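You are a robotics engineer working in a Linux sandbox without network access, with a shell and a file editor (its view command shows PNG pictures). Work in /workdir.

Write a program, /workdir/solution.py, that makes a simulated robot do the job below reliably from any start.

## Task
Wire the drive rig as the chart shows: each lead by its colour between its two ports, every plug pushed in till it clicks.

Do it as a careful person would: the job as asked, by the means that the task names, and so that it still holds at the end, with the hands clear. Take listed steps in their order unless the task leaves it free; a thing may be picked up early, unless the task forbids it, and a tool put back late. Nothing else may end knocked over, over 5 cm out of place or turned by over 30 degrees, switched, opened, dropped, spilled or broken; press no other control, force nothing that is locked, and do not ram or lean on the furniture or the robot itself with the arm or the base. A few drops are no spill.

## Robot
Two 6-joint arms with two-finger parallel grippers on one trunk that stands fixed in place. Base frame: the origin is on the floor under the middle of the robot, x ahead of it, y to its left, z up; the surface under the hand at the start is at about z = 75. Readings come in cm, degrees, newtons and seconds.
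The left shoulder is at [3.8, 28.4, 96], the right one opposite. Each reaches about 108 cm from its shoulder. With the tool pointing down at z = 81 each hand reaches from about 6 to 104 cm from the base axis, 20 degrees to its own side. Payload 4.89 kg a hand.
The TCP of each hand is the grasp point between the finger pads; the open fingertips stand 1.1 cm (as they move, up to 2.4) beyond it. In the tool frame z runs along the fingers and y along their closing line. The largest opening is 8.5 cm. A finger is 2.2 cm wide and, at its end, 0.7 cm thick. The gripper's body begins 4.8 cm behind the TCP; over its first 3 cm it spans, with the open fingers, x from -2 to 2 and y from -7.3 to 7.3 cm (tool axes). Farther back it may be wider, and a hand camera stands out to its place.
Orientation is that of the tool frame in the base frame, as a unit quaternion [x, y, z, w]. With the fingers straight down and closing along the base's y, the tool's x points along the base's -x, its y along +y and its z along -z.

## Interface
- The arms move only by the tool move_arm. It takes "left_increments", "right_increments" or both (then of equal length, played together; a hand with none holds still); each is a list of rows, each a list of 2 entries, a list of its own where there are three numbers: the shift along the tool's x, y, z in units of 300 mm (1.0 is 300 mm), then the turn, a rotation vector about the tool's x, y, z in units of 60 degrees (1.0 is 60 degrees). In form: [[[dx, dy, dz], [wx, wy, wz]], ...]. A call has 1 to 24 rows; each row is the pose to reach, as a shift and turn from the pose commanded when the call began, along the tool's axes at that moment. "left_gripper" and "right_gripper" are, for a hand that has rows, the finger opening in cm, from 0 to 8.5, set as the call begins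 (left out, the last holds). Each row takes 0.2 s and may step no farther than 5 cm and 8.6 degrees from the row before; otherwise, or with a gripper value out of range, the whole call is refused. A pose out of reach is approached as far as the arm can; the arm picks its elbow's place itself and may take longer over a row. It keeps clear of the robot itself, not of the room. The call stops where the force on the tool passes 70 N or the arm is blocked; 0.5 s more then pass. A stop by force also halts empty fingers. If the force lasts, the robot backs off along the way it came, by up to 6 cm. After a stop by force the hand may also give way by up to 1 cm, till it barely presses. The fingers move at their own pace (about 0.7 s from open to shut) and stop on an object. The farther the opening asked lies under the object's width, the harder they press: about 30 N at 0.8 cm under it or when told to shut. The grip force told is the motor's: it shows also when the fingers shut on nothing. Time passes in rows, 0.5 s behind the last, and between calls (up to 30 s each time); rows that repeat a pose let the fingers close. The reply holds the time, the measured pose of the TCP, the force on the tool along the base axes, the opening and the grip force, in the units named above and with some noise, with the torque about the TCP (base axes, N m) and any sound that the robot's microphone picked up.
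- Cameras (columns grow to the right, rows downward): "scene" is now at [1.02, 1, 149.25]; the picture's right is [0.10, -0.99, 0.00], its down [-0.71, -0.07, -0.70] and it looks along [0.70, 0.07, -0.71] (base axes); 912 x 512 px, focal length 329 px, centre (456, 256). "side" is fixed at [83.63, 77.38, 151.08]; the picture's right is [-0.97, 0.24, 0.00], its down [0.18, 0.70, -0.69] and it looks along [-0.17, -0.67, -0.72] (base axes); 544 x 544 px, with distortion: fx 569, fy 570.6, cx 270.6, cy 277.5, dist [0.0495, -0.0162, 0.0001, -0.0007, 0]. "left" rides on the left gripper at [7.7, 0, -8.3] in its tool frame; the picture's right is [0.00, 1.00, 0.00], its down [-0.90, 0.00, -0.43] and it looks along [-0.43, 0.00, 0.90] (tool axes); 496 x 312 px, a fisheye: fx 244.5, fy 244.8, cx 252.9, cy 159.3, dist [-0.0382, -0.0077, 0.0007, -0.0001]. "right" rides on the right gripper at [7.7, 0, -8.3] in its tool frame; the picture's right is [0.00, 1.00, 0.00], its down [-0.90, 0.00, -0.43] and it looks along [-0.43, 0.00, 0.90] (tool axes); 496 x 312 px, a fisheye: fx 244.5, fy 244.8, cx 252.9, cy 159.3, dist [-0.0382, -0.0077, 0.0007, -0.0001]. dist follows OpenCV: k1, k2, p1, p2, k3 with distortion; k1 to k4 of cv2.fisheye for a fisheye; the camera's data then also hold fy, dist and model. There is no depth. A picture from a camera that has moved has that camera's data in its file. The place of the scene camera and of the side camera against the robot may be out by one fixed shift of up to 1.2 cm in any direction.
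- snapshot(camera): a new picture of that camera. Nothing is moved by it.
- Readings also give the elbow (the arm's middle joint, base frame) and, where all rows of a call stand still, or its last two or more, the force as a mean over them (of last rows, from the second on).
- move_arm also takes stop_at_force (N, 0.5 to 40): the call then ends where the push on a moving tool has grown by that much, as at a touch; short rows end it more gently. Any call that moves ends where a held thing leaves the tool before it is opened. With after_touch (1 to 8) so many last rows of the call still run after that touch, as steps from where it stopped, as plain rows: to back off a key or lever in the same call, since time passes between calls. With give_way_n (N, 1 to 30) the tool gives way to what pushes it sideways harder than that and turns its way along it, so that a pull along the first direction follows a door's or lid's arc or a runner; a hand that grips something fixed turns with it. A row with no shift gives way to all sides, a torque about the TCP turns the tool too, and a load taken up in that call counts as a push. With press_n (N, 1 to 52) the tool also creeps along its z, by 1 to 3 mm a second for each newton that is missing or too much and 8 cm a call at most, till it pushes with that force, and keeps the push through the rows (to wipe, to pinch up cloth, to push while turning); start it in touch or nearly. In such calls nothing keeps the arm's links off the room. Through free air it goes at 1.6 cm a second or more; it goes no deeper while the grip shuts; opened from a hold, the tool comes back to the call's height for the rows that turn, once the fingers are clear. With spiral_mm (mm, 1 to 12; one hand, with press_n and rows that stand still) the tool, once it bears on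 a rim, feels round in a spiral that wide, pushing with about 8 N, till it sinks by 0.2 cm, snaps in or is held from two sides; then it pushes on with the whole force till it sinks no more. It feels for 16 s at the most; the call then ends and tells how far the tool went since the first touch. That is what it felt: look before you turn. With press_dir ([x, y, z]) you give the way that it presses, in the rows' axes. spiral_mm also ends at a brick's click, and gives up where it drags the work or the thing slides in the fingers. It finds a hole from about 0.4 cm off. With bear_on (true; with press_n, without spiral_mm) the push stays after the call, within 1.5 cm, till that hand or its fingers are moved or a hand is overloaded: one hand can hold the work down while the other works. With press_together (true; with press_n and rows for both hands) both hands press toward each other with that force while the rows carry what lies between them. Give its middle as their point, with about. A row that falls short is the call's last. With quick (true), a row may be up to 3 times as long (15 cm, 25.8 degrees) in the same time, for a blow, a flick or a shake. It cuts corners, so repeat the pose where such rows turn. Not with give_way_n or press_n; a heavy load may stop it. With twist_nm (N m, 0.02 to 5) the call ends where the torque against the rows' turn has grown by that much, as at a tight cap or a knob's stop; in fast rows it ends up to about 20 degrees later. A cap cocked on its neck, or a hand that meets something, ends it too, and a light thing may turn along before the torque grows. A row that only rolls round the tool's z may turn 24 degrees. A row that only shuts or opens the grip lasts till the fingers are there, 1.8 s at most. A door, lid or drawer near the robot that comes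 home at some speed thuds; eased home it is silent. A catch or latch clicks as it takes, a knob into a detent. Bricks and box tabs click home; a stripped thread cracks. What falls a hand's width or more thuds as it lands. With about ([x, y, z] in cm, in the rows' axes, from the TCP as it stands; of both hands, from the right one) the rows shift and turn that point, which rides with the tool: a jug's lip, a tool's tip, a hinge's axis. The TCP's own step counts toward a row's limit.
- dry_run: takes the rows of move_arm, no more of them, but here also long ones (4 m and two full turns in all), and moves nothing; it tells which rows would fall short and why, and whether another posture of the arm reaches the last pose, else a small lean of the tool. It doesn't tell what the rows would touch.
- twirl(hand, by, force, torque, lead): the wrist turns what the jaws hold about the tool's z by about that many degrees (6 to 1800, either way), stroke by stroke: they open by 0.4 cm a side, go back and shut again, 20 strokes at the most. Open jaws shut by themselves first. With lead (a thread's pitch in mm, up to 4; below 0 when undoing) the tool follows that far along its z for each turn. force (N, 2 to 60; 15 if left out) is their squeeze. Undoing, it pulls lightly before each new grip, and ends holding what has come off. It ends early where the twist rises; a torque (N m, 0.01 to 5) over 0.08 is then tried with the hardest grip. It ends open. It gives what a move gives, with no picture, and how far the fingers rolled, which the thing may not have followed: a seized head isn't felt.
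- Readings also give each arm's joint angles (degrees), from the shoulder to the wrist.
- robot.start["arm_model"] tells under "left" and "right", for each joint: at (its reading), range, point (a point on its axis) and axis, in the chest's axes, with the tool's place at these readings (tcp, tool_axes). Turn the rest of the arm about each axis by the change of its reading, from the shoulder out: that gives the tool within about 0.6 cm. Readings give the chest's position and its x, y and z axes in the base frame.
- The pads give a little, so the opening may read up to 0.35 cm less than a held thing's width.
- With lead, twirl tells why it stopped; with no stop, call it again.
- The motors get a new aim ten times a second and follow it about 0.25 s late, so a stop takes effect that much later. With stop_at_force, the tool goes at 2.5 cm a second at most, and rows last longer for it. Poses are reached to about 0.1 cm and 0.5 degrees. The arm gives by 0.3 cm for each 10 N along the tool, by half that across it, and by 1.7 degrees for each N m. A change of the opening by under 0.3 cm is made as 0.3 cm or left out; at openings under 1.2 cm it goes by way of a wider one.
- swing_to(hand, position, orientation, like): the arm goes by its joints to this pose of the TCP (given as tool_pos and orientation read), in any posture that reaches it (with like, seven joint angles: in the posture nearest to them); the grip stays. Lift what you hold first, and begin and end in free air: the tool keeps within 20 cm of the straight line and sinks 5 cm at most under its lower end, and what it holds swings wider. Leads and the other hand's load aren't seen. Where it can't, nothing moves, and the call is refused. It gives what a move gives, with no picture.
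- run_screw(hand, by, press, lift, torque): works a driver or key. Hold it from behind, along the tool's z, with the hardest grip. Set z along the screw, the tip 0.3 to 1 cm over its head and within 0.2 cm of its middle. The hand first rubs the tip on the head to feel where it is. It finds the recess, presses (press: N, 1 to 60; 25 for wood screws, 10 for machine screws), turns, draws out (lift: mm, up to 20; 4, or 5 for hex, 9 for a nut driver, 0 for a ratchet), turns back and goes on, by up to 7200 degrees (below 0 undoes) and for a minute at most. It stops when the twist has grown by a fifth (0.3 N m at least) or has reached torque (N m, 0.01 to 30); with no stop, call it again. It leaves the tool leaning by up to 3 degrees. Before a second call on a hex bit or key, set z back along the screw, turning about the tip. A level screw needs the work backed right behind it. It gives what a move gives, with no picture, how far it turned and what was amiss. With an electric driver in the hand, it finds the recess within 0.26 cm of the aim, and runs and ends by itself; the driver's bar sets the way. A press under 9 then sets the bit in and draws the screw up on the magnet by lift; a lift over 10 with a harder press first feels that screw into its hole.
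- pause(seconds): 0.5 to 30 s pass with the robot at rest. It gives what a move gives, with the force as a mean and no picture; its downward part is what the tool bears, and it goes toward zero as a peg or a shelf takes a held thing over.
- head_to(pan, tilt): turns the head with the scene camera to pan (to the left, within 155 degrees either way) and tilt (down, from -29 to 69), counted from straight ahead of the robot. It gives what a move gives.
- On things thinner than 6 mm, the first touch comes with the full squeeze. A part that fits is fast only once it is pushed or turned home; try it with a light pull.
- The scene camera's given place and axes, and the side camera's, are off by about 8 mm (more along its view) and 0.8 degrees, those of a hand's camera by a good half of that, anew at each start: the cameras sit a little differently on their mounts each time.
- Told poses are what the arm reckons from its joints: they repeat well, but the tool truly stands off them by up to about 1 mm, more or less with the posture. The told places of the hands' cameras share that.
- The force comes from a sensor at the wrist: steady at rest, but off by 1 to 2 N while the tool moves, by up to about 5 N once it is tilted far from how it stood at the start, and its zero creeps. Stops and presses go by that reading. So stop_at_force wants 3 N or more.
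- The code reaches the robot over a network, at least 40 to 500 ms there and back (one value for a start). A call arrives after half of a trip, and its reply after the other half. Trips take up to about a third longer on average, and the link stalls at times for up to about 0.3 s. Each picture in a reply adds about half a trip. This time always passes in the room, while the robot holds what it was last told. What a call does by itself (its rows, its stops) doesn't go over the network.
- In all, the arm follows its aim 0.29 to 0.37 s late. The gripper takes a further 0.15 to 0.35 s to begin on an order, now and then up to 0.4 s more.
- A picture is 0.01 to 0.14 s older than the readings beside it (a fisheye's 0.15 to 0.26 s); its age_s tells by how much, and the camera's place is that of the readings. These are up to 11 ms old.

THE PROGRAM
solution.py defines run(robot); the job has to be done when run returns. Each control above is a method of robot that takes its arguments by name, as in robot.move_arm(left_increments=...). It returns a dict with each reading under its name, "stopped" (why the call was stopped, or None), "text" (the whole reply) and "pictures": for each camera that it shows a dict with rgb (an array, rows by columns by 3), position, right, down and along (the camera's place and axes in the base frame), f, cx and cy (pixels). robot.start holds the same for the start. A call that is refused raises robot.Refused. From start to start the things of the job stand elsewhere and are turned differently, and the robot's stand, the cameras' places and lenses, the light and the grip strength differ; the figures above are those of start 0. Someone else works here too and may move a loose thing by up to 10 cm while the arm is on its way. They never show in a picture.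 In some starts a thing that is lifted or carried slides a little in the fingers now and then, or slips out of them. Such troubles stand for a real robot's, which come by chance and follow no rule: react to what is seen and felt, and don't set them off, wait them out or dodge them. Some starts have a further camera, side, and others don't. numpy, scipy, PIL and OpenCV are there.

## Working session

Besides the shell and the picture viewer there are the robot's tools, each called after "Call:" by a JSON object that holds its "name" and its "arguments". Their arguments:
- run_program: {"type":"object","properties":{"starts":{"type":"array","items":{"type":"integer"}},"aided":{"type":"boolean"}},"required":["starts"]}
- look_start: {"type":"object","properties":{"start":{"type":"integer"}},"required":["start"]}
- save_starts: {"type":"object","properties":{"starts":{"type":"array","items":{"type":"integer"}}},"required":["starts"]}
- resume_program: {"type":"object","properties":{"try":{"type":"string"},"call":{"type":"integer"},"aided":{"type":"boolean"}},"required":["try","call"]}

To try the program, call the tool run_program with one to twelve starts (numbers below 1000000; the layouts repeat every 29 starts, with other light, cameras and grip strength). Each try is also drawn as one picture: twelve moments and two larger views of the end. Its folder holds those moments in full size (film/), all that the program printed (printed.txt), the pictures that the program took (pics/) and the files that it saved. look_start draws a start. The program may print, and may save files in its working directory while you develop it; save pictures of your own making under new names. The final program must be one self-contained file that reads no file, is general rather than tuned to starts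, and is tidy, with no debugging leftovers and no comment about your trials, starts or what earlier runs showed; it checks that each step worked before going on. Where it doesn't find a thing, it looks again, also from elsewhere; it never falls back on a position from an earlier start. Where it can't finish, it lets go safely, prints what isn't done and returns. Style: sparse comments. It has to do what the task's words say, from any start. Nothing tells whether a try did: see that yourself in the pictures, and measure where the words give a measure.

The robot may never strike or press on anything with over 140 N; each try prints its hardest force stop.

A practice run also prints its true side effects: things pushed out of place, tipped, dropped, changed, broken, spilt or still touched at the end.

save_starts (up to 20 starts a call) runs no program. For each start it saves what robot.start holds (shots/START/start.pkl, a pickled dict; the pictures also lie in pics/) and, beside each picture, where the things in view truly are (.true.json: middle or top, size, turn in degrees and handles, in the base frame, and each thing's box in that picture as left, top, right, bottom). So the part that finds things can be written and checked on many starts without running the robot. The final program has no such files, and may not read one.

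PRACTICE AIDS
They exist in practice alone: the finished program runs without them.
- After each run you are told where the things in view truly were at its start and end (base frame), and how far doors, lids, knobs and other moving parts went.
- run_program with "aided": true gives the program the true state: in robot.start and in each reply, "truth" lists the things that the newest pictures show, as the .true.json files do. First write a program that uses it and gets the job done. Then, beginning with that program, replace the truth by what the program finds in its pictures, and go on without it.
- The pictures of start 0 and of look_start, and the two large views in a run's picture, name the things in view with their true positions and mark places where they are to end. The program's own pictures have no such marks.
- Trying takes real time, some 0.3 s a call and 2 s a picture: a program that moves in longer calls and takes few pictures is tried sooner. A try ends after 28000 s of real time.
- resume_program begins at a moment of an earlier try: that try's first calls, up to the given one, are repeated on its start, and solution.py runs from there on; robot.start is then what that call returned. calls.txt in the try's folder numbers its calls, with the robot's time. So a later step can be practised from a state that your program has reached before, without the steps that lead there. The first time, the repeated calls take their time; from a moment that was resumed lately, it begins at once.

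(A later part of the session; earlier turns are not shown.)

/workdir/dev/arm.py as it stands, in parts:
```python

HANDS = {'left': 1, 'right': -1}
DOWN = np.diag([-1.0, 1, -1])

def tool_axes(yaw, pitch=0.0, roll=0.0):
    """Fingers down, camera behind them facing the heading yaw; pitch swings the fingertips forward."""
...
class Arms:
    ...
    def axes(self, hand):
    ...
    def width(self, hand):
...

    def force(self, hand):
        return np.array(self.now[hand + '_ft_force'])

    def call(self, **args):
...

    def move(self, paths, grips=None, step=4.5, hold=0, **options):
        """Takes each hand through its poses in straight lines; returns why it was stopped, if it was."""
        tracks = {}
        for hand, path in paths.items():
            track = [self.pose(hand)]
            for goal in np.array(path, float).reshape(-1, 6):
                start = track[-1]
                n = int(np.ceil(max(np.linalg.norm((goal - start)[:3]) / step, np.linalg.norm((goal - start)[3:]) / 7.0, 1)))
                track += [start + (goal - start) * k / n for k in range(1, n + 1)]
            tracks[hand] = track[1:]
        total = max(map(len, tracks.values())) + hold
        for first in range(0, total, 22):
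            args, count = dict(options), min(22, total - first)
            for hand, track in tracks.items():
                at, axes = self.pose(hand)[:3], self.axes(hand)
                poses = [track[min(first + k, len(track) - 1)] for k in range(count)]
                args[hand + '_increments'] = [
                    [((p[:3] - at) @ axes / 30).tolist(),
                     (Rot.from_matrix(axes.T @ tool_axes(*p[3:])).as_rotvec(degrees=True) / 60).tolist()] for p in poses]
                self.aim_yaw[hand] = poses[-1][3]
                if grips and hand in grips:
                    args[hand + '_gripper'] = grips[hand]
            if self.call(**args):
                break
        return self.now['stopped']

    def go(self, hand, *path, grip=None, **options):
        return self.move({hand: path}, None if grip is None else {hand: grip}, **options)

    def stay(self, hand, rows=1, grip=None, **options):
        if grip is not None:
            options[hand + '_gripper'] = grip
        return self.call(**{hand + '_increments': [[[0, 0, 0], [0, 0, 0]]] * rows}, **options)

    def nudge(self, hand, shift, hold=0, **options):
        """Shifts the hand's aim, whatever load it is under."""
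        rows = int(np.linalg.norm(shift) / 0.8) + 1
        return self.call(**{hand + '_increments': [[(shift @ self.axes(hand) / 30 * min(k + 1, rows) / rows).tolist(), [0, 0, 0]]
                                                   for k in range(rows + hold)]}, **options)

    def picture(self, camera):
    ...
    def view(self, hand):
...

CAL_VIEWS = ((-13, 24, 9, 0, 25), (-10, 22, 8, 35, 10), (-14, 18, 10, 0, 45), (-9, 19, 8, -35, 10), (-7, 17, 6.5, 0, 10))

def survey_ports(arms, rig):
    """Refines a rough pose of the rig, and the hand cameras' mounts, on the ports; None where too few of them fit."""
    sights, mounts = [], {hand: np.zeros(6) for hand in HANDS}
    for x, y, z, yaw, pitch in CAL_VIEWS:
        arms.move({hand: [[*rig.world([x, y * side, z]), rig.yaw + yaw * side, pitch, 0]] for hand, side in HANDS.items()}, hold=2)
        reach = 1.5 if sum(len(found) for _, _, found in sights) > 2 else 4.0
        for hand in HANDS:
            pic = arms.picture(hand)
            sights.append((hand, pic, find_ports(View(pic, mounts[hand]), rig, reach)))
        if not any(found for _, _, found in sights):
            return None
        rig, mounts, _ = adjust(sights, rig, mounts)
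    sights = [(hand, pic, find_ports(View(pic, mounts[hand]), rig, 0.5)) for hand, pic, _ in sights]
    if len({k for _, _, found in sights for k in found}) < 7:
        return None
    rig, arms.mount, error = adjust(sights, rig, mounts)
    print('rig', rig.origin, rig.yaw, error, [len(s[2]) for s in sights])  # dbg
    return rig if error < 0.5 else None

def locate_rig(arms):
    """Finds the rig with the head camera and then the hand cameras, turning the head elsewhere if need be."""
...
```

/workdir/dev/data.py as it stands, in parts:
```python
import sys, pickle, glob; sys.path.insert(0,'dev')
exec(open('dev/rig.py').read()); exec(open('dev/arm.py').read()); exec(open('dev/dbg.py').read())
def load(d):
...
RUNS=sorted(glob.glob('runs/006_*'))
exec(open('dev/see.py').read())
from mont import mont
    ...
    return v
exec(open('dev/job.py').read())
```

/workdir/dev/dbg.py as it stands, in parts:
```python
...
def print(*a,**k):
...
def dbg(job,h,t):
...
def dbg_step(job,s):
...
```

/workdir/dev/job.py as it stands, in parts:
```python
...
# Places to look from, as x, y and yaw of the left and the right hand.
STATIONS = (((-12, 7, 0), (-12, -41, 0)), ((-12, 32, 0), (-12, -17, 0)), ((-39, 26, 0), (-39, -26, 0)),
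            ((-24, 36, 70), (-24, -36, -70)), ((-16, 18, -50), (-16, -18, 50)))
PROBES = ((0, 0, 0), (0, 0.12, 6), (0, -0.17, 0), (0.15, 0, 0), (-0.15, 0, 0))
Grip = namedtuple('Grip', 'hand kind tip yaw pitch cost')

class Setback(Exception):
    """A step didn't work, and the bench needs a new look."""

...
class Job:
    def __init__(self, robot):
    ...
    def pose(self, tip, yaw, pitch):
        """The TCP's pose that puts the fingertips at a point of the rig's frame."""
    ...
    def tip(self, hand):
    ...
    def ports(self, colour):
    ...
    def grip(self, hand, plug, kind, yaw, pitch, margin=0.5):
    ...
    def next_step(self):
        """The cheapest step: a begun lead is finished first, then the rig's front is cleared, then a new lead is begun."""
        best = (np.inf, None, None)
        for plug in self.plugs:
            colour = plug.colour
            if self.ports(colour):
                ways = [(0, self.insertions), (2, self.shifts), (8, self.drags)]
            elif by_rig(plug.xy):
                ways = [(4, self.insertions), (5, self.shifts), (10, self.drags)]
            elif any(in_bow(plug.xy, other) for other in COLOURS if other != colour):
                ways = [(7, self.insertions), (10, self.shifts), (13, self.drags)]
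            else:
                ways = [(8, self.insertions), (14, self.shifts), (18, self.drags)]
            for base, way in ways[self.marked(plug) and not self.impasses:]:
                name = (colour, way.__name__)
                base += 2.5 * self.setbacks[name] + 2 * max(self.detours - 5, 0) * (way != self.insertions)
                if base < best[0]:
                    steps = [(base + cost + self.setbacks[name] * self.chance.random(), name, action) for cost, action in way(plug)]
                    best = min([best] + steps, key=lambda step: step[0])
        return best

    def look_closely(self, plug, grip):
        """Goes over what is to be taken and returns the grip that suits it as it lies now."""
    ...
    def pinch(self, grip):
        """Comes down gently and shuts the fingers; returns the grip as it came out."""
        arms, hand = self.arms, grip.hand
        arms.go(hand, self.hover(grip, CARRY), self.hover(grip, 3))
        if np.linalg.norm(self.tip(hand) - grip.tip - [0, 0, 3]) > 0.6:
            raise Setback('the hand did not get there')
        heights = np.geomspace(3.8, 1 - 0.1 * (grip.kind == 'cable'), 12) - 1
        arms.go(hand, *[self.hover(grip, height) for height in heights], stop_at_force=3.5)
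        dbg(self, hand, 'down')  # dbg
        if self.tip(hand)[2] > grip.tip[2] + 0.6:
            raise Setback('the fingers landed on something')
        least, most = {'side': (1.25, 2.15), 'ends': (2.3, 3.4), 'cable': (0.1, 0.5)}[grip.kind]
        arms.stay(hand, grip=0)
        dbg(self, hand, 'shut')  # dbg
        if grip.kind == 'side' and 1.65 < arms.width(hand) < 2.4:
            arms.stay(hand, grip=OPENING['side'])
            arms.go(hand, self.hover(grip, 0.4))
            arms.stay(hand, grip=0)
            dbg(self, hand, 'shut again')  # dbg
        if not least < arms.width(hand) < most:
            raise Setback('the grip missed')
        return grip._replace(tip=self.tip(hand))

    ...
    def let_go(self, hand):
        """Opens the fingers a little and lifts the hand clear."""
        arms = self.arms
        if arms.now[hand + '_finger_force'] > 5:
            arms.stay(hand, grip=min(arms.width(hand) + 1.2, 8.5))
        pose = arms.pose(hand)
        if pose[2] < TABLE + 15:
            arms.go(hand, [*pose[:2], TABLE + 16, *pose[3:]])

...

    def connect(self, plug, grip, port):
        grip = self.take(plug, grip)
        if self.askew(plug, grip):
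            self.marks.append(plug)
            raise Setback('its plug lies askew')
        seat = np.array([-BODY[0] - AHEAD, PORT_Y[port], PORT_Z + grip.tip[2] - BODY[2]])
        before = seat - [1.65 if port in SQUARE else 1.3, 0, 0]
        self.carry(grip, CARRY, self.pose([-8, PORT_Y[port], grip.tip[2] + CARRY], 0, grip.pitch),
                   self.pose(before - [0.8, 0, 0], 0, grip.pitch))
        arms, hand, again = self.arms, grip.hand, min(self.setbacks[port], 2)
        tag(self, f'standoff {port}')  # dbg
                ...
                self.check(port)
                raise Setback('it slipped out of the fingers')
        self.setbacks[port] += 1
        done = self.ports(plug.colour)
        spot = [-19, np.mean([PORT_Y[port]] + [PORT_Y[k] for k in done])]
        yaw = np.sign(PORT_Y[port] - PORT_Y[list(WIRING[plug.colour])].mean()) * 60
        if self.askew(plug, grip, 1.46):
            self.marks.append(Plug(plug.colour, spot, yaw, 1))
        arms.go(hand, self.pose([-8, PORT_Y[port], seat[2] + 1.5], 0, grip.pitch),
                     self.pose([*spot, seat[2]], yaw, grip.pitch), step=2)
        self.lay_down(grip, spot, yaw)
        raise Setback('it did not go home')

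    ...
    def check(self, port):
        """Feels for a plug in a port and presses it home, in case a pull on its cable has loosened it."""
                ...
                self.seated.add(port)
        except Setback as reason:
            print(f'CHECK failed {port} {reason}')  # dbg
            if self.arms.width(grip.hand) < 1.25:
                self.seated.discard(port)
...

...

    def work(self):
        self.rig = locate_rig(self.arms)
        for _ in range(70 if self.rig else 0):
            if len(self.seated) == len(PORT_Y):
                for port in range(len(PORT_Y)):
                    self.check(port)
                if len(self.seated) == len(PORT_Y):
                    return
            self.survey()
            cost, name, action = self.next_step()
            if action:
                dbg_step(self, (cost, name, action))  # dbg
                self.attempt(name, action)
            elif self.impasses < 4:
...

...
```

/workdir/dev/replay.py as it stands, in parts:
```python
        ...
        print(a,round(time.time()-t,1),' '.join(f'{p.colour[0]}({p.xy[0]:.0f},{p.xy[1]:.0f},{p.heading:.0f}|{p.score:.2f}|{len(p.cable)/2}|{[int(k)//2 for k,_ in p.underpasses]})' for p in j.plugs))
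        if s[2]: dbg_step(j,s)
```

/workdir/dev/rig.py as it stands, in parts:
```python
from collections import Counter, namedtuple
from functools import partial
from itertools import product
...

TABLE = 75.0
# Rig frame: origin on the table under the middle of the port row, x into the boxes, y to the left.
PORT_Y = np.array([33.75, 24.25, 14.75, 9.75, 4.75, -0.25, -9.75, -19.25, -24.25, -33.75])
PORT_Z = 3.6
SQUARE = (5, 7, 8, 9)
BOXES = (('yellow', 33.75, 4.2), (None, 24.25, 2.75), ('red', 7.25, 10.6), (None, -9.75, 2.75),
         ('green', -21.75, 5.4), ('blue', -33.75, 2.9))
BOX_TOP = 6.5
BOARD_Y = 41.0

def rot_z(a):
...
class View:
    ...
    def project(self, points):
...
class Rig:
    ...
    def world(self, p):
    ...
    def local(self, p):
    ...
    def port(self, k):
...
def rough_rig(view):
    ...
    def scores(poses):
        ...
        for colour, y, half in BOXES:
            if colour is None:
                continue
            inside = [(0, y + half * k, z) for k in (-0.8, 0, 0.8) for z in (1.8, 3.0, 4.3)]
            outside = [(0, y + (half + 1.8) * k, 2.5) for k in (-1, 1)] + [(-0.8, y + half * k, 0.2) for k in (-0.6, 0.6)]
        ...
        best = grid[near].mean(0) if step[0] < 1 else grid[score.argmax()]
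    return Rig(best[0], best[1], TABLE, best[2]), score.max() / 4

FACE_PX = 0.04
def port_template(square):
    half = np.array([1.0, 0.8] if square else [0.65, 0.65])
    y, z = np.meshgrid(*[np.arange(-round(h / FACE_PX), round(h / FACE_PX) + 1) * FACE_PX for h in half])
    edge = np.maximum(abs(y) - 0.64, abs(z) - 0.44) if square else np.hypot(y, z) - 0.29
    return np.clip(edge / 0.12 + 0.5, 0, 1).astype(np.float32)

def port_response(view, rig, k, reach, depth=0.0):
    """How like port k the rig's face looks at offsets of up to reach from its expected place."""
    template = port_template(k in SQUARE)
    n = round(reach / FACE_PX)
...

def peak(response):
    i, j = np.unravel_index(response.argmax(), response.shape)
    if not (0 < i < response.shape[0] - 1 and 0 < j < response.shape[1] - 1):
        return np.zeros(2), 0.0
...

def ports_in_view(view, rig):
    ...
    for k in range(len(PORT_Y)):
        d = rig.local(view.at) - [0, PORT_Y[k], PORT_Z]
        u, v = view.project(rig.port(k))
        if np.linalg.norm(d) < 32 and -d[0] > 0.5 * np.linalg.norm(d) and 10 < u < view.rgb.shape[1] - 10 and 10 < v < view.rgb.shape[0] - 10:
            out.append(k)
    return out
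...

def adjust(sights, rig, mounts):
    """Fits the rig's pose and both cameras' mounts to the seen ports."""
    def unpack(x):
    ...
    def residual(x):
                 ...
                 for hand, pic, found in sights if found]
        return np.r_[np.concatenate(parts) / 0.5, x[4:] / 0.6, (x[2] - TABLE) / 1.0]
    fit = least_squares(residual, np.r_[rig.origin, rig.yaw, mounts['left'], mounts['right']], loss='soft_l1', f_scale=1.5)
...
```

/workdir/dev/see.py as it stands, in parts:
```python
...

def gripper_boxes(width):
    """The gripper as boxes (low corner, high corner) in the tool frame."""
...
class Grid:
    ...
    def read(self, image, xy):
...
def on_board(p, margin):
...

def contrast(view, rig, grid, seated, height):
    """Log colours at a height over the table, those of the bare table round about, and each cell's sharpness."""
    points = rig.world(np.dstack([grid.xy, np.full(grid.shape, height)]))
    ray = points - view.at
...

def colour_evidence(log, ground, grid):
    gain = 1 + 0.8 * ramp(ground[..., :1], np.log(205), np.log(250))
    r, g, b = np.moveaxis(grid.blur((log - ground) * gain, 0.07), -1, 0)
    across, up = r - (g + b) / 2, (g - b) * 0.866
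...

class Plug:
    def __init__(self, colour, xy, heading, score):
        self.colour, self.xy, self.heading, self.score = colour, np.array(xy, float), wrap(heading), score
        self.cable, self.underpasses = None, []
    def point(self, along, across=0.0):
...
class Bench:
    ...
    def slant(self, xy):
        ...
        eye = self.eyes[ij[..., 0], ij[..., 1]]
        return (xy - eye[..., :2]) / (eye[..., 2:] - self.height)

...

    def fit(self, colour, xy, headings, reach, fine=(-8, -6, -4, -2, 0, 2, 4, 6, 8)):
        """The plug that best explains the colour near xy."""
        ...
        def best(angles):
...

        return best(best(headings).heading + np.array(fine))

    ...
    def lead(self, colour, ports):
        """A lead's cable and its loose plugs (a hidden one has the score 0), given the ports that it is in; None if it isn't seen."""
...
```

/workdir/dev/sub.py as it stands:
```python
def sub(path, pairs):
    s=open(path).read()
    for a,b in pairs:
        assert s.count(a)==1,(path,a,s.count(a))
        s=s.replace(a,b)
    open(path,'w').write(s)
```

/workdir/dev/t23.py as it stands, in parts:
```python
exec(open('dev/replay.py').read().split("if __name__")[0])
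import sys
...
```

View /workdir/v/chk.png

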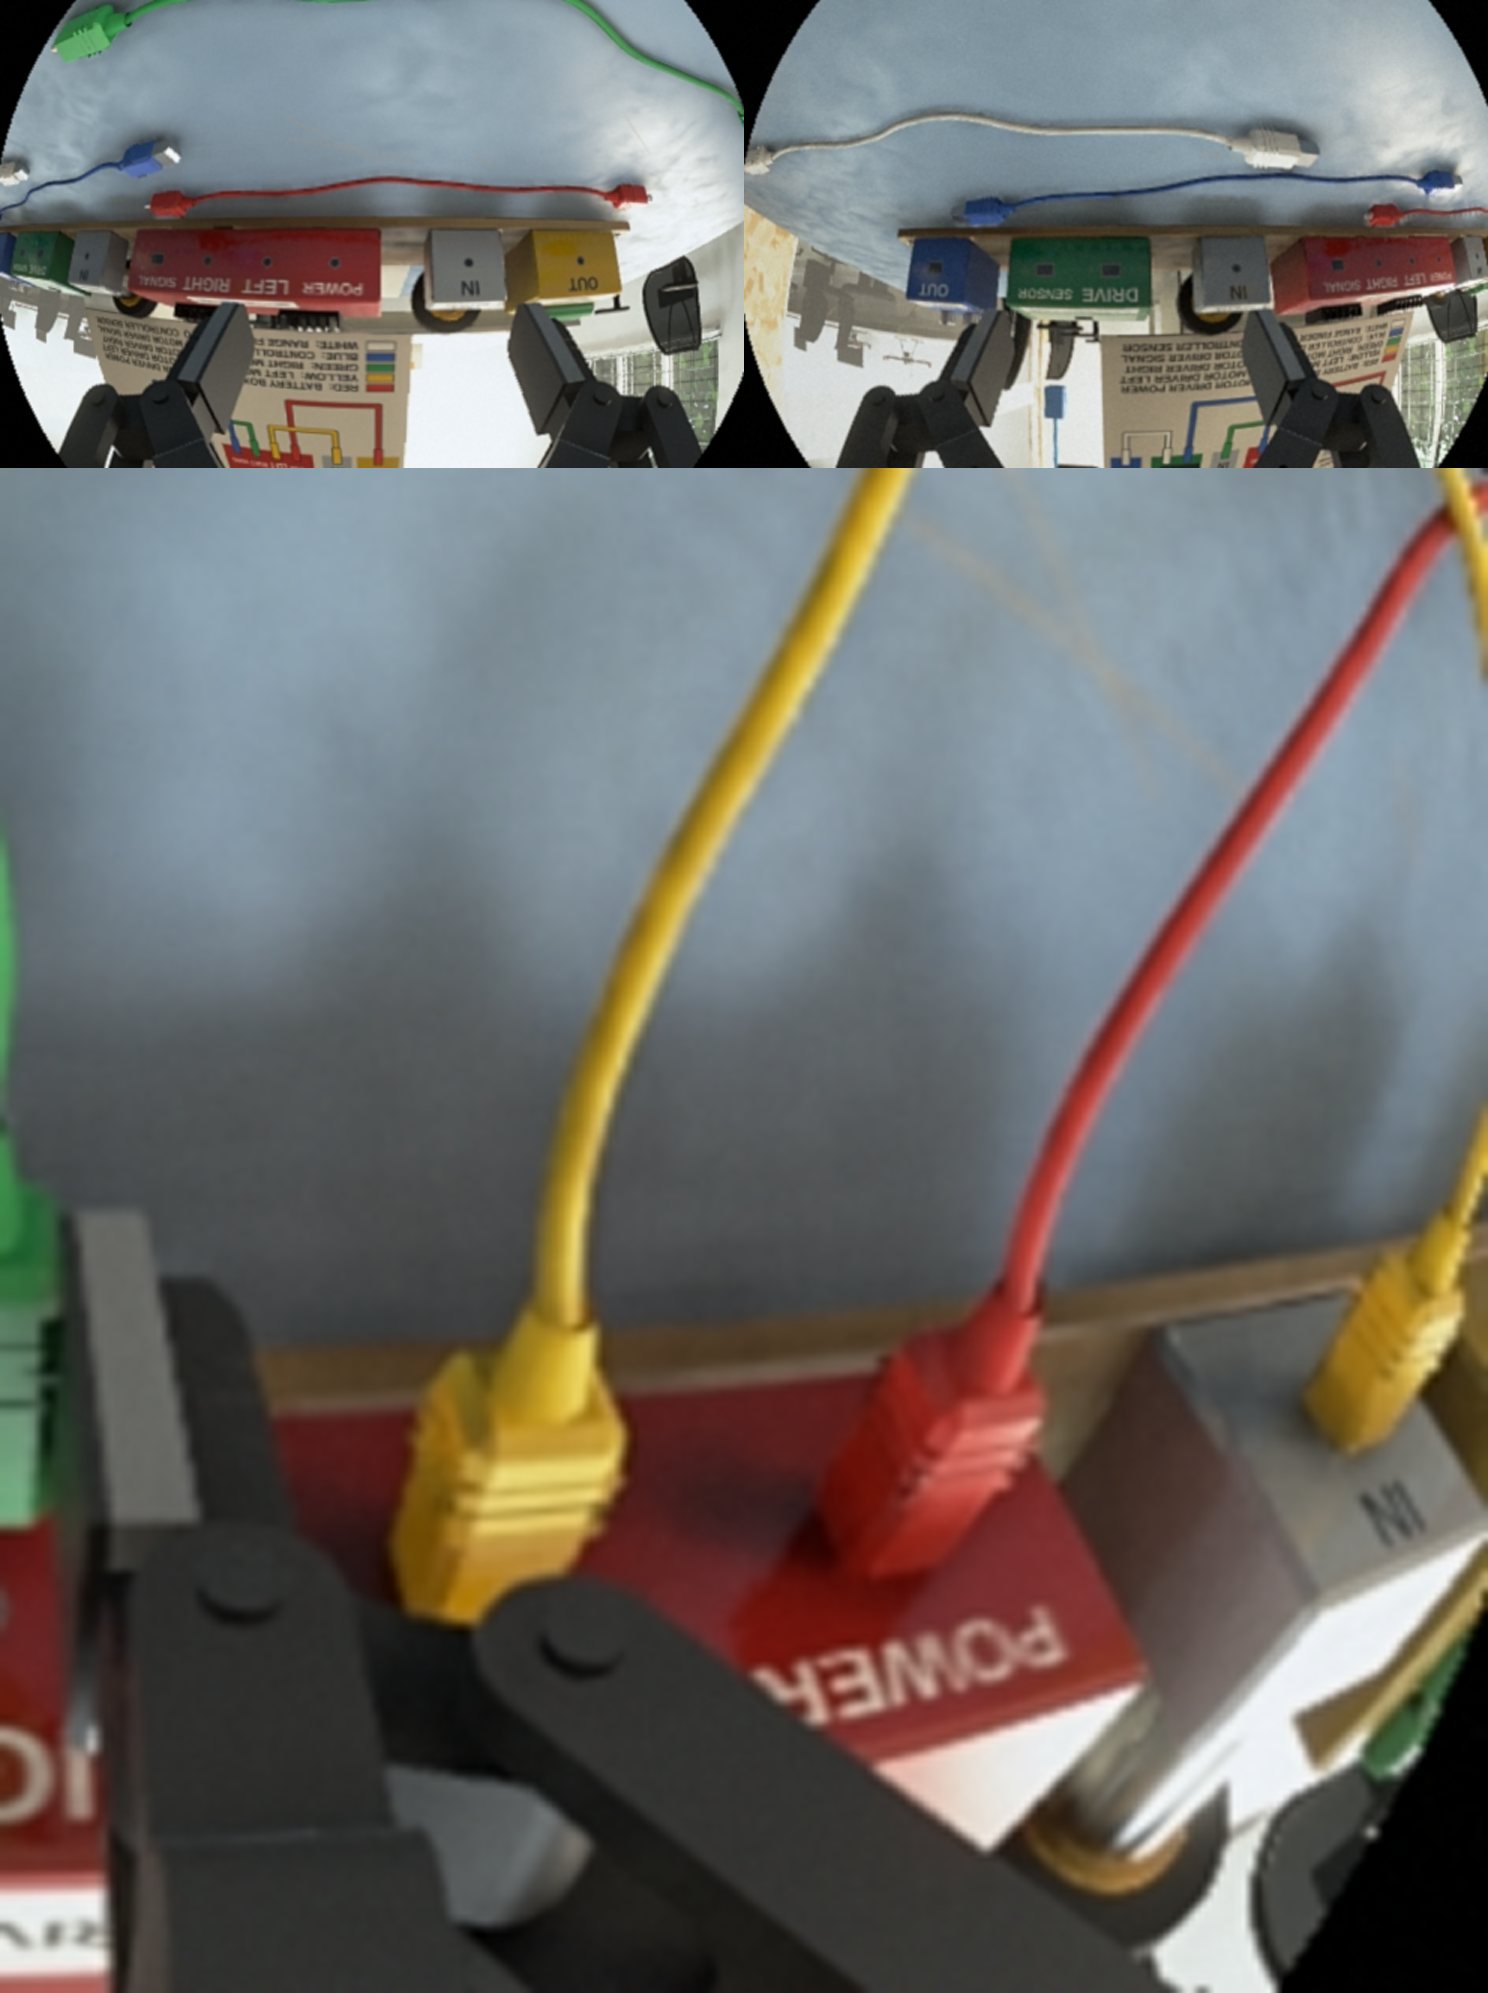

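```bash
cd /workdir && mkdir -p old/v020 && cp dev/{rig,arm,see,job}.py old/v020/ && python3 - <<'EOF'
exec(open('dev/sub.py').read())
sub('dev/rig.py',[
("from collections import Counter, namedtuple\n",
 '"""Wires the drive rig: locates its ports, maps the leads with the hand cameras, and plugs them in one by one."""\nfrom collections import Counter, namedtuple\n'),
("""TABLE = 75.0
# Rig frame: origin on the table under the middle of the port row, x into the boxes, y to the left.
PORT_Y = np.array([33.75, 24.25, 14.75, 9.75, 4.75, -0.25, -9.75, -19.25, -24.25, -33.75])
PORT_Z = 3.6
SQUARE = (5, 7, 8, 9)
BOXES = (('yellow', 33.75, 4.2), (None, 24.25, 2.75), ('red', 7.25, 10.6), (None, -9.75, 2.75),
         ('green', -21.75, 5.4), ('blue', -33.75, 2.9))
BOX_TOP = 6.5
BOARD_Y = 41.0
""","""# Lengths are in cm and angles in degrees. The rig's frame has its origin on the table under the middle of the
# row of ports, x into the boxes and y to the left.
TABLE = 75.0
PORTS = ('battery box OUT', 'left motor IN', 'motor driver POWER', 'motor driver LEFT', 'motor driver RIGHT',
         'motor driver SIGNAL', 'right motor IN', 'controller DRIVE', 'controller SENSOR', 'range finder OUT')
PORT_Y = np.array([33.75, 24.25, 14.75, 9.75, 4.75, -0.25, -9.75, -19.25, -24.25, -33.75])
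PORT_Z = 3.6
FLAT_PORTS = (5, 7, 8, 9)
# The chart: each lead's two ports.
WIRING = {'red': (0, 2), 'yellow': (1, 3), 'green': (4, 6), 'blue': (5, 7), 'white': (8, 9)}
# The coloured boxes, with their middle and half width along y.
BOXES = (('yellow', 33.75, 4.2), ('red', 7.25, 10.6), ('green', -21.75, 5.4), ('blue', -33.75, 2.9))
BOX_TOP = 6.5
BOARD_HALF_WIDTH = 41.0

PLUG_HALF = np.array([1.38, 0.75, 0.7])
TAIL = 2.4  # from a plug's middle to its cable
LEAD = 33.7  # from one plug's middle to the other's
STRIDE = 0.5  # between the points of a traced cable
FACE_PX = 0.04

HANDS = {'left': 1, 'right': -1}
DOWN = np.diag([-1.0, 1, -1])
TIP = 2.4  # from the TCP to the nearly shut fingertips
OPENING = {'side': 2.8, 'ends': 4.0, 'cable': 1.8}
GRIP_BACK = 0.25
CARRY = 5.5
# Views of the ports: x, y, z, yaw and pitch of the left hand, mirrored for the right.
PORT_VIEWS = ((-13, 24, 9, 0, 25), (-10, 22, 8, 35, 10), (-14, 18, 10, 0, 45), (-9, 19, 8, -35, 10), (-7, 17, 6.5, 0, 10))
# Views of the table: x, y and yaw of the left and the right hand.
TABLE_VIEWS = (((-12, 7, 0), (-12, -41, 0)), ((-12, 32, 0), (-12, -17, 0)), ((-39, 26, 0), (-39, -26, 0)),
               ((-24, 36, 70), (-24, -36, -70)), ((-16, 18, -50), (-16, -18, 50)))
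# Offsets in y, z and pitch at which a plug is offered to its port.
PROBES = ((0, 0, 0), (0, 0.12, 6), (0, -0.17, 0), (0.15, 0, 0), (-0.15, 0, 0))

Grip = namedtuple('Grip', 'hand kind tip yaw pitch cost')
"""),
("""            if colour is None:
                continue
""",""),
("FACE_PX = 0.04\ndef port_template(square):\n    half = np.array([1.0, 0.8] if square","def port_template(flat):\n    half = np.array([1.0, 0.8] if flat"),
("abs(z) - 0.44) if square else","abs(z) - 0.44) if flat else"),
("port_template(k in SQUARE)","port_template(k in FLAT_PORTS)"),
("return best","return best") if False else ("score.max() / 4","score.max() / len(BOXES)"),
('def adjust(sights, rig, mounts):\n    """Fits the rig\'s pose and both cameras\' mounts to the seen ports."""',
 'def adjust(sights, rig, mounts):\n    """Fits the rig\'s pose and both cameras\' mounts to the seen ports; gives the typical error in pixels too."""'),
("(x[2] - TABLE) / 1.0]","x[2] - TABLE]"),
("def peak(response):\n",'def peak(response):\n    """The offset and the height of a response\'s highest point."""\n'),
("""        d = rig.local(view.at) - [0, PORT_Y[k], PORT_Z]
        u, v = view.project(rig.port(k))
        if np.linalg.norm(d) < 32 and -d[0] > 0.5 * np.linalg.norm(d) and 10 < u < view.rgb.shape[1] - 10 and 10 < v < view.rgb.shape[0] - 10:
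""","""        ray = [0, PORT_Y[k], PORT_Z] - rig.local(view.at)
        u, v = view.project(rig.port(k))
        if np.linalg.norm(ray) < min(32, 2 * ray[0]) and 10 < u < view.rgb.shape[1] - 10 and 10 < v < view.rgb.shape[0] - 10:
"""),
])
sub('dev/arm.py',[
("""HANDS = {'left': 1, 'right': -1}
DOWN = np.diag([-1.0, 1, -1])

""",""),
("CAL_VIEWS = ((-13, 24, 9, 0, 25), (-10, 22, 8, 35, 10), (-14, 18, 10, 0, 45), (-9, 19, 8, -35, 10), (-7, 17, 6.5, 0, 10))\n\n",""),
("in CAL_VIEWS","in PORT_VIEWS"),
("""    def stay(self, hand, rows=1, grip=None, **options):
        if grip is not None:
            options[hand + '_gripper'] = grip
        return self.call(**{hand + '_increments': [[[0, 0, 0], [0, 0, 0]]] * rows}, **options)

    def nudge(self, hand, shift, hold=0, **options):
        \"\"\"Shifts the hand's aim, whatever load it is under.\"\"\"
        rows = int(np.linalg.norm(shift) / 0.8) + 1
        return self.call(**{hand + '_increments': [[(shift @ self.axes(hand) / 30 * min(k + 1, rows) / rows).tolist(), [0, 0, 0]]
                                                   for k in range(rows + hold)]}, **options)
""","""    def set_opening(self, hand, opening):
        self.call(**{hand + '_increments': [[[0, 0, 0], [0, 0, 0]]], hand + '_gripper': opening})

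    def nudge(self, hand, shift, hold=0):
        \"\"\"Shifts the hand's aim, whatever load it is under.\"\"\"
        count = int(np.linalg.norm(shift) / 0.8) + 1
        step = shift @ self.axes(hand) / 30 / count
        self.call(**{hand + '_increments': [[(step * min(k + 1, count)).tolist(), [0, 0, 0]] for k in range(count + hold)]})
"""),
("""    def go(self, hand, *path, grip=None, **options):
        return self.move({hand: path}, None if grip is None else {hand: grip}, **options)
""","""    def go(self, hand, *path, **options):
        return self.move({hand: path}, **options)
"""),
("def move(self, paths, grips=None,","def move(self, paths, openings=(),"),
("""                if grips and hand in grips:
                    args[hand + '_gripper'] = grips[hand]
""","""                if hand in openings:
                    args[hand + '_gripper'] = openings[hand]
"""),
("""    def force(self, hand):
""","""    def squeezing(self, hand):
        return self.now[hand + '_finger_force'] > 5

    def force(self, hand):
"""),
("""        arms.move({hand: [[*rig.world([x, y * side, z]), rig.yaw + yaw * side, pitch, 0]] for hand, side in HANDS.items()}, hold=2)
""","""        arms.move({hand: [[*rig.world([x, y * side, z]), rig.yaw + yaw * side, pitch, 0]] for hand, side in HANDS.items()},
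                  hold=2)
"""),
])
s=open('dev/see.py').read()
s=s[s.index('def gripper_boxes'):]
s='\n'+s.replace('BODY','PLUG_HALF').replace('BOARD_Y','BOARD_HALF_WIDTH')
open('dev/see.py','w').write(s)
sub('dev/see.py',[
('''def contrast(view, rig, grid, seated, height):
    """Log colours at a height over the table, those of the bare table round about, and each cell's sharpness."""
    points = rig.world(np.dstack([grid.xy, np.full(grid.shape, height)]))''',
'''def contrast(view, rig, grid, seated):
    """Log colours at the height of a lying plug's middle, those of the bare table round about, and each cell's sharpness."""
    points = rig.world(np.dstack([grid.xy, np.full(grid.shape, PLUG_HALF[2])]))'''),
("    valid &= ~on_board(rig.local(points + ray * (height - PLUG_HALF[2]) / -ray[..., 2:]), 0.3)\n","    valid &= ~on_board(grid.xy, 0.3)\n"),
("""    def __init__(self, views, rig, grid, seated=(), height=PLUG_HALF[2]):
        self.grid, self.height = grid, height
        log, ground, sharp = map(np.array, zip(*[contrast(view, rig, grid, seated, height) for view in views]))""",
"""    def __init__(self, views, rig, grid, seated):
        self.grid = grid
        log, ground, sharp = map(np.array, zip(*[contrast(view, rig, grid, seated) for view in views]))"""),
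("(eye[..., 2:] - self.height)","(eye[..., 2:] - PLUG_HALF[2])"),
("def fit(self, colour, xy, headings, reach, fine=(-8, -6, -4, -2, 0, 2, 4, 6, 8)):","def fit(self, colour, xy, headings, reach):"),
("best(headings).heading + np.array(fine))","best(headings).heading + np.arange(-8, 9, 2))"),
("def colour_evidence(log, ground, grid):\n",'def colour_evidence(log, ground, grid):\n    """For each lead\'s colour, how surely each cell shows it, from 0 to 1."""\n'),
("class Plug:\n",'class Plug:\n    """A loose plug; its cable\'s points end at it."""\n'),
])
s=open('dev/job.py').read()
s='\n'+s[s.index('class Setback'):]
for a,b in (('BODY','PLUG_HALF'),('BOARD_Y','BOARD_HALF_WIDTH'),('SQUARE','FLAT_PORTS'),('AHEAD','GRIP_BACK'),('STATIONS','TABLE_VIEWS'),('COLOURS','WIRING')): s=s.replace(a,b)
open('dev/job.py','w').write(s)
s=open('dev/dbg.py').read()
for a,b in (('BODY','PLUG_HALF'),('AHEAD','GRIP_BACK'),('COLOURS','WIRING')): s=s.replace(a,b)
open('dev/dbg.py','w').write(s)
s=open('dev/replay.py').read().replace('COLOURS','WIRING'); open('dev/replay.py','w').write(s)
sub('dev/job.py',[
("""        arms.stay(hand, grip=0)
        dbg(self, hand, 'shut')""","""        arms.set_opening(hand, 0)
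        dbg(self, hand, 'shut')"""),
("""            arms.stay(hand, grip=OPENING['side'])""","""            arms.set_opening(hand, OPENING['side'])"""),
("""            arms.stay(hand, grip=0)
            dbg""","""            arms.set_opening(hand, 0)
            dbg"""),
('''        """Opens the fingers a little and lifts the hand clear."""
        arms = self.arms
        if arms.now[hand + '_finger_force'] > 5:
            arms.stay(hand, grip=min(arms.width(hand) + 1.2, 8.5))
''','''        """Sets down what the hand still carries, opens the fingers a little and lifts the hand clear."""
        arms = self.arms
        if arms.squeezing(hand):
            (x, _, height), pose = self.tip(hand), arms.pose(hand)
            if arms.width(hand) > 0.15 and x < -6 and height > 2:
                arms.go(hand, pose - [0, 0, height - 0.9, 0, 0, 0], step=0.5, stop_at_force=4)
            arms.set_opening(hand, min(arms.width(hand) + 1.2, 8.5))
'''),
("""        except Setback as reason:
            print(f'{colour} lead: {reason}')""","""        except (Setback, self.arms.robot.Refused) as reason:
            print(f'{colour} lead: {reason}')"""),
("""        arms.go(hand, self.pose([-8, PORT_Y[port], seat[2] + 1.5], 0, grip.pitch),
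                     self.pose(""","""        arms.go(hand, self.pose([-8, PORT_Y[port], seat[2] + 1.5], 0, grip.pitch),
                self.pose("""),
("""        except Setback as reason:
            print(f'CHECK failed {port} {reason}')  # dbg
""","""        except Setback:
            print(f'CHECK failed {port}')  # dbg
"""),
("""            cost, name, action = self.next_step()
            if action:
                dbg_step(self, (cost, name, action))  # dbg
""","""            name, action = self.next_step()
            if action:
                dbg_step(self, (self.cost, name, action))  # dbg
"""),
("""        return best

    def look_closely""","""        self.cost = best[0]  # dbg
        return best[1:]

    def look_closely"""),
("""    undone = [colour for colour in WIRING if len(job.ports(colour)) < 2]
    print(f'Not done: the {", ".join(undone)} lead.' if undone else 'All five leads are plugged in.')""",
"""    undone = [f'the {colour} lead into {PORTS[k]}' for colour, ports in WIRING.items() for k in ports if k not in job.seated]
    print(f'Not done: {", ".join(undone)}.' if undone else 'All five leads are plugged in.')"""),
("""        self.rig = locate_rig(self.arms)
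        for _ in range(70 if self.rig else 0):
""","""        self.rig = locate_rig(self.arms)
        if self.rig is None:
            print('The rig was not found.')
            return
        for _ in range(MOST_STEPS):
"""),
("    def work(self):\n",'    def work(self):\n        """Looks, plans and does one step at a time; with no step left, it feels for plugs in the open leads\' ports."""\n'),
("    def connect(self, plug, grip, port):\n",'    def connect(self, plug, grip, port):\n        """Takes a plug to its port and pushes it in; one that won\'t go in is laid down again."""\n'),
])
sub('dev/rig.py',[("\nGrip = namedtuple","MOST_STEPS = 70\n\nGrip = namedtuple")])
sub('dev/replay.py',[("if s[2]: dbg_step(j,s)","if s[1]: dbg_step(j,(j.cost,*s))")])
EOF
cat > dev/final.py <<'EOF'
import re
src=''.join(open(f'dev/{n}.py').read() for n in ('rig','arm','see','job'))
lines=[l.rstrip() for l in src.split('\n') if '# dbg' not in l]
out=[]
for l in lines:
    m=re.match(r'( *)(def|class) ',l)
    if m:
        want=2 if not m[1] else (0 if out[-1].rstrip().endswith(':') and out[-1].lstrip().startswith(('class','def')) else 1)
        while out and not out[-1]: out.pop()
        out+=['']*want
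    out.append(l)
# a blank line after nested functions
res=[];stack=[]
for l in out:
    if l.strip():
        ind=len(l)-len(l.lstrip())
        while stack and ind<=stack[-1]:
            stack.pop()
            if res[-1]: res.append('')
        if re.match(r' +def ',l): stack.append(ind)
    res.append(l)
open('solution.py','w').write('\n'.join(res).rstrip()+'\n')
EOF
python3 dev/final.py && python3 -m py_compile solution.py && (python3 -m pyflakes solution.py; python3 -m pycodestyle --max-line-length=130 solution.py; true) 2>&1 | head; awk 'length>128{print FILENAME": "FNR": "length}' solution.py; wc solution.py
```

```text
python3.13: No module named pyflakes
python3.13: No module named pycodestyle
solution.py: 355: 137
solution.py: 440: 129
solution.py: 442: 131
solution.py: 465: 133
solution.py: 481: 142
solution.py: 552: 133
solution.py: 554: 131
solution.py: 558: 140
solution.py: 600: 134
solution.py: 705: 134
solution.py: 747: 132
solution.py: 783: 140
solution.py: 803: 131
solution.py: 810: 137
solution.py: 851: 131
solution.py: 870: 132
solution.py: 981: 134
 1103  7112 56994 solution.py
```

```bash
cd /workdir && awk 'length>125{print FNR": "$0}' solution.py; python3 - <<'EOF'
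import ast,collections,re
src=open('solution.py').read(); t=ast.parse(src)
names=collections.Counter(re.findall(r'[A-Za-z_]\w*',src))
print([n for n,c in names.items() if c==1 and any((isinstance(x,(ast.FunctionDef,ast.ClassDef)) and x.name==n) or (isinstance(x,ast.Name) and x.id==n and isinstance(x.ctx,ast.Store)) or (isinstance(x,ast.alias) and (x.asname or x.name)==n) for x in ast.walk(t))])
for f in ast.walk(t):
    if isinstance(f,ast.FunctionDef):
        st={x.id for x in ast.walk(f) if isinstance(x,ast.Name) and isinstance(x.ctx,ast.Store)}|{a.arg for a in f.args.args}
        ld={x.id for x in ast.walk(f) if isinstance(x,ast.Name) and isinstance(x.ctx,ast.Load)}
        if st-ld-{'_'}: print(f.name,st-ld-{'_'})
EOF
```

```text
355:     return np.stack(np.meshgrid(*[np.linspace(a, b, int(np.ceil((b - a) / step)) + 1) for a, b in zip(lo, hi)]), -1).reshape(-1, len(lo))
440:         return cv2.resize(image.astype(np.float32), None, fx=grid.cell / 0.45, fy=grid.cell / 0.45, interpolation=cv2.INTER_AREA)
442:     fill = cv2.GaussianBlur(small(log * bare[..., None]), (0, 0), 6) / (cv2.GaussianBlur(small(bare), (0, 0), 6)[..., None] + 1e-6)
465:              'white': ramp(2 * r - b, 0.12, 0.28) * ramp(b - 0.5 * r, -0.22, -0.12) * ramp(g, -0.05, 0.02) * ramp(r - g, 0.35, 0.25)}
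481:         return self.xy + np.multiply.outer(along, heading_vector(self.heading)) + np.multiply.outer(across, heading_vector(self.heading + 90))
552:         """A function that gives a cable's way from start to a point and its unseen length; and the cable's points, far ones last."""
554:         excuse = np.maximum(cv2.dilate(self.others(colour), np.ones((3, 3))), ~self.known & ~on_board(self.grid.xy, 0.5))[::2, ::2]
558:         pairs = [(index[:, :-1], index[:, 1:]), (index[:-1], index[1:]), (index[:-1, :-1], index[1:, 1:]), (index[:-1, 1:], index[1:, :-1])]
600:         """A lead's cable and its loose plugs (a hidden one has the score 0), given the ports that it is in; None if it isn't seen."""
629:             plug = self.fit(colour, end.xy, heading + np.arange(-45, 46, 15), 0.8) if end else Plug(colour, way[-1], heading, 0)
705:         hit = (abs(y) < BOARD_HALF_WIDTH + margin) & ((x > 0) & (z < BOX_TOP + 0.5) | (x > 1.5) & (z < 9.5)) | (x > 9) & (abs(y) < 45)
747:         covered = ((along < 1.7) & (across < 0.55)).any() or any(gap(plug.point(np.arange(-2, 3)), bow).min() < 0.9 for bow in bows)
783:                     cost = (abs(yaw + 90 * side) / 90 + abs(trail - 50) / 40 + 0.3 * bunched[0] + 6 * min(covered, 2) + crossed + 4 * pinned
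803:             cost += 0.4 * np.maximum(back + 8 - gap(spots, plug.xy), 0) + 0.2 * np.maximum(spots[:, 0] + 18 + back * (not done), 0)
810:         best = [(spots[k], cost[k] + 25 * (not back and hooks(plug, spots[k]))) for k in np.argsort(cost)[:90:3] if np.isfinite(cost[k])]
848:                 grip = Grip(hand, 'cable', np.array([*xy, 1.1 * np.sin(np.radians(pitch))]), wrap(heading + offset), pitch, 0)
851:                     yield 1.2 * max(3 - room, 0) + 0.1 * pitch + 4 * beyond + place[2], partial(self.shift, plug, grip, *place[:2])
870:                     steps = [(base + cost + self.setbacks[name] * self.chance.random(), name, action) for cost, action in way(plug)]
981:             path = [self.pose(tip, angle, 0) for tip, angle in ((top, grip.yaw), (top, yaw), (low, yaw), (top, yaw), (top, grip.yaw))]
[]
```

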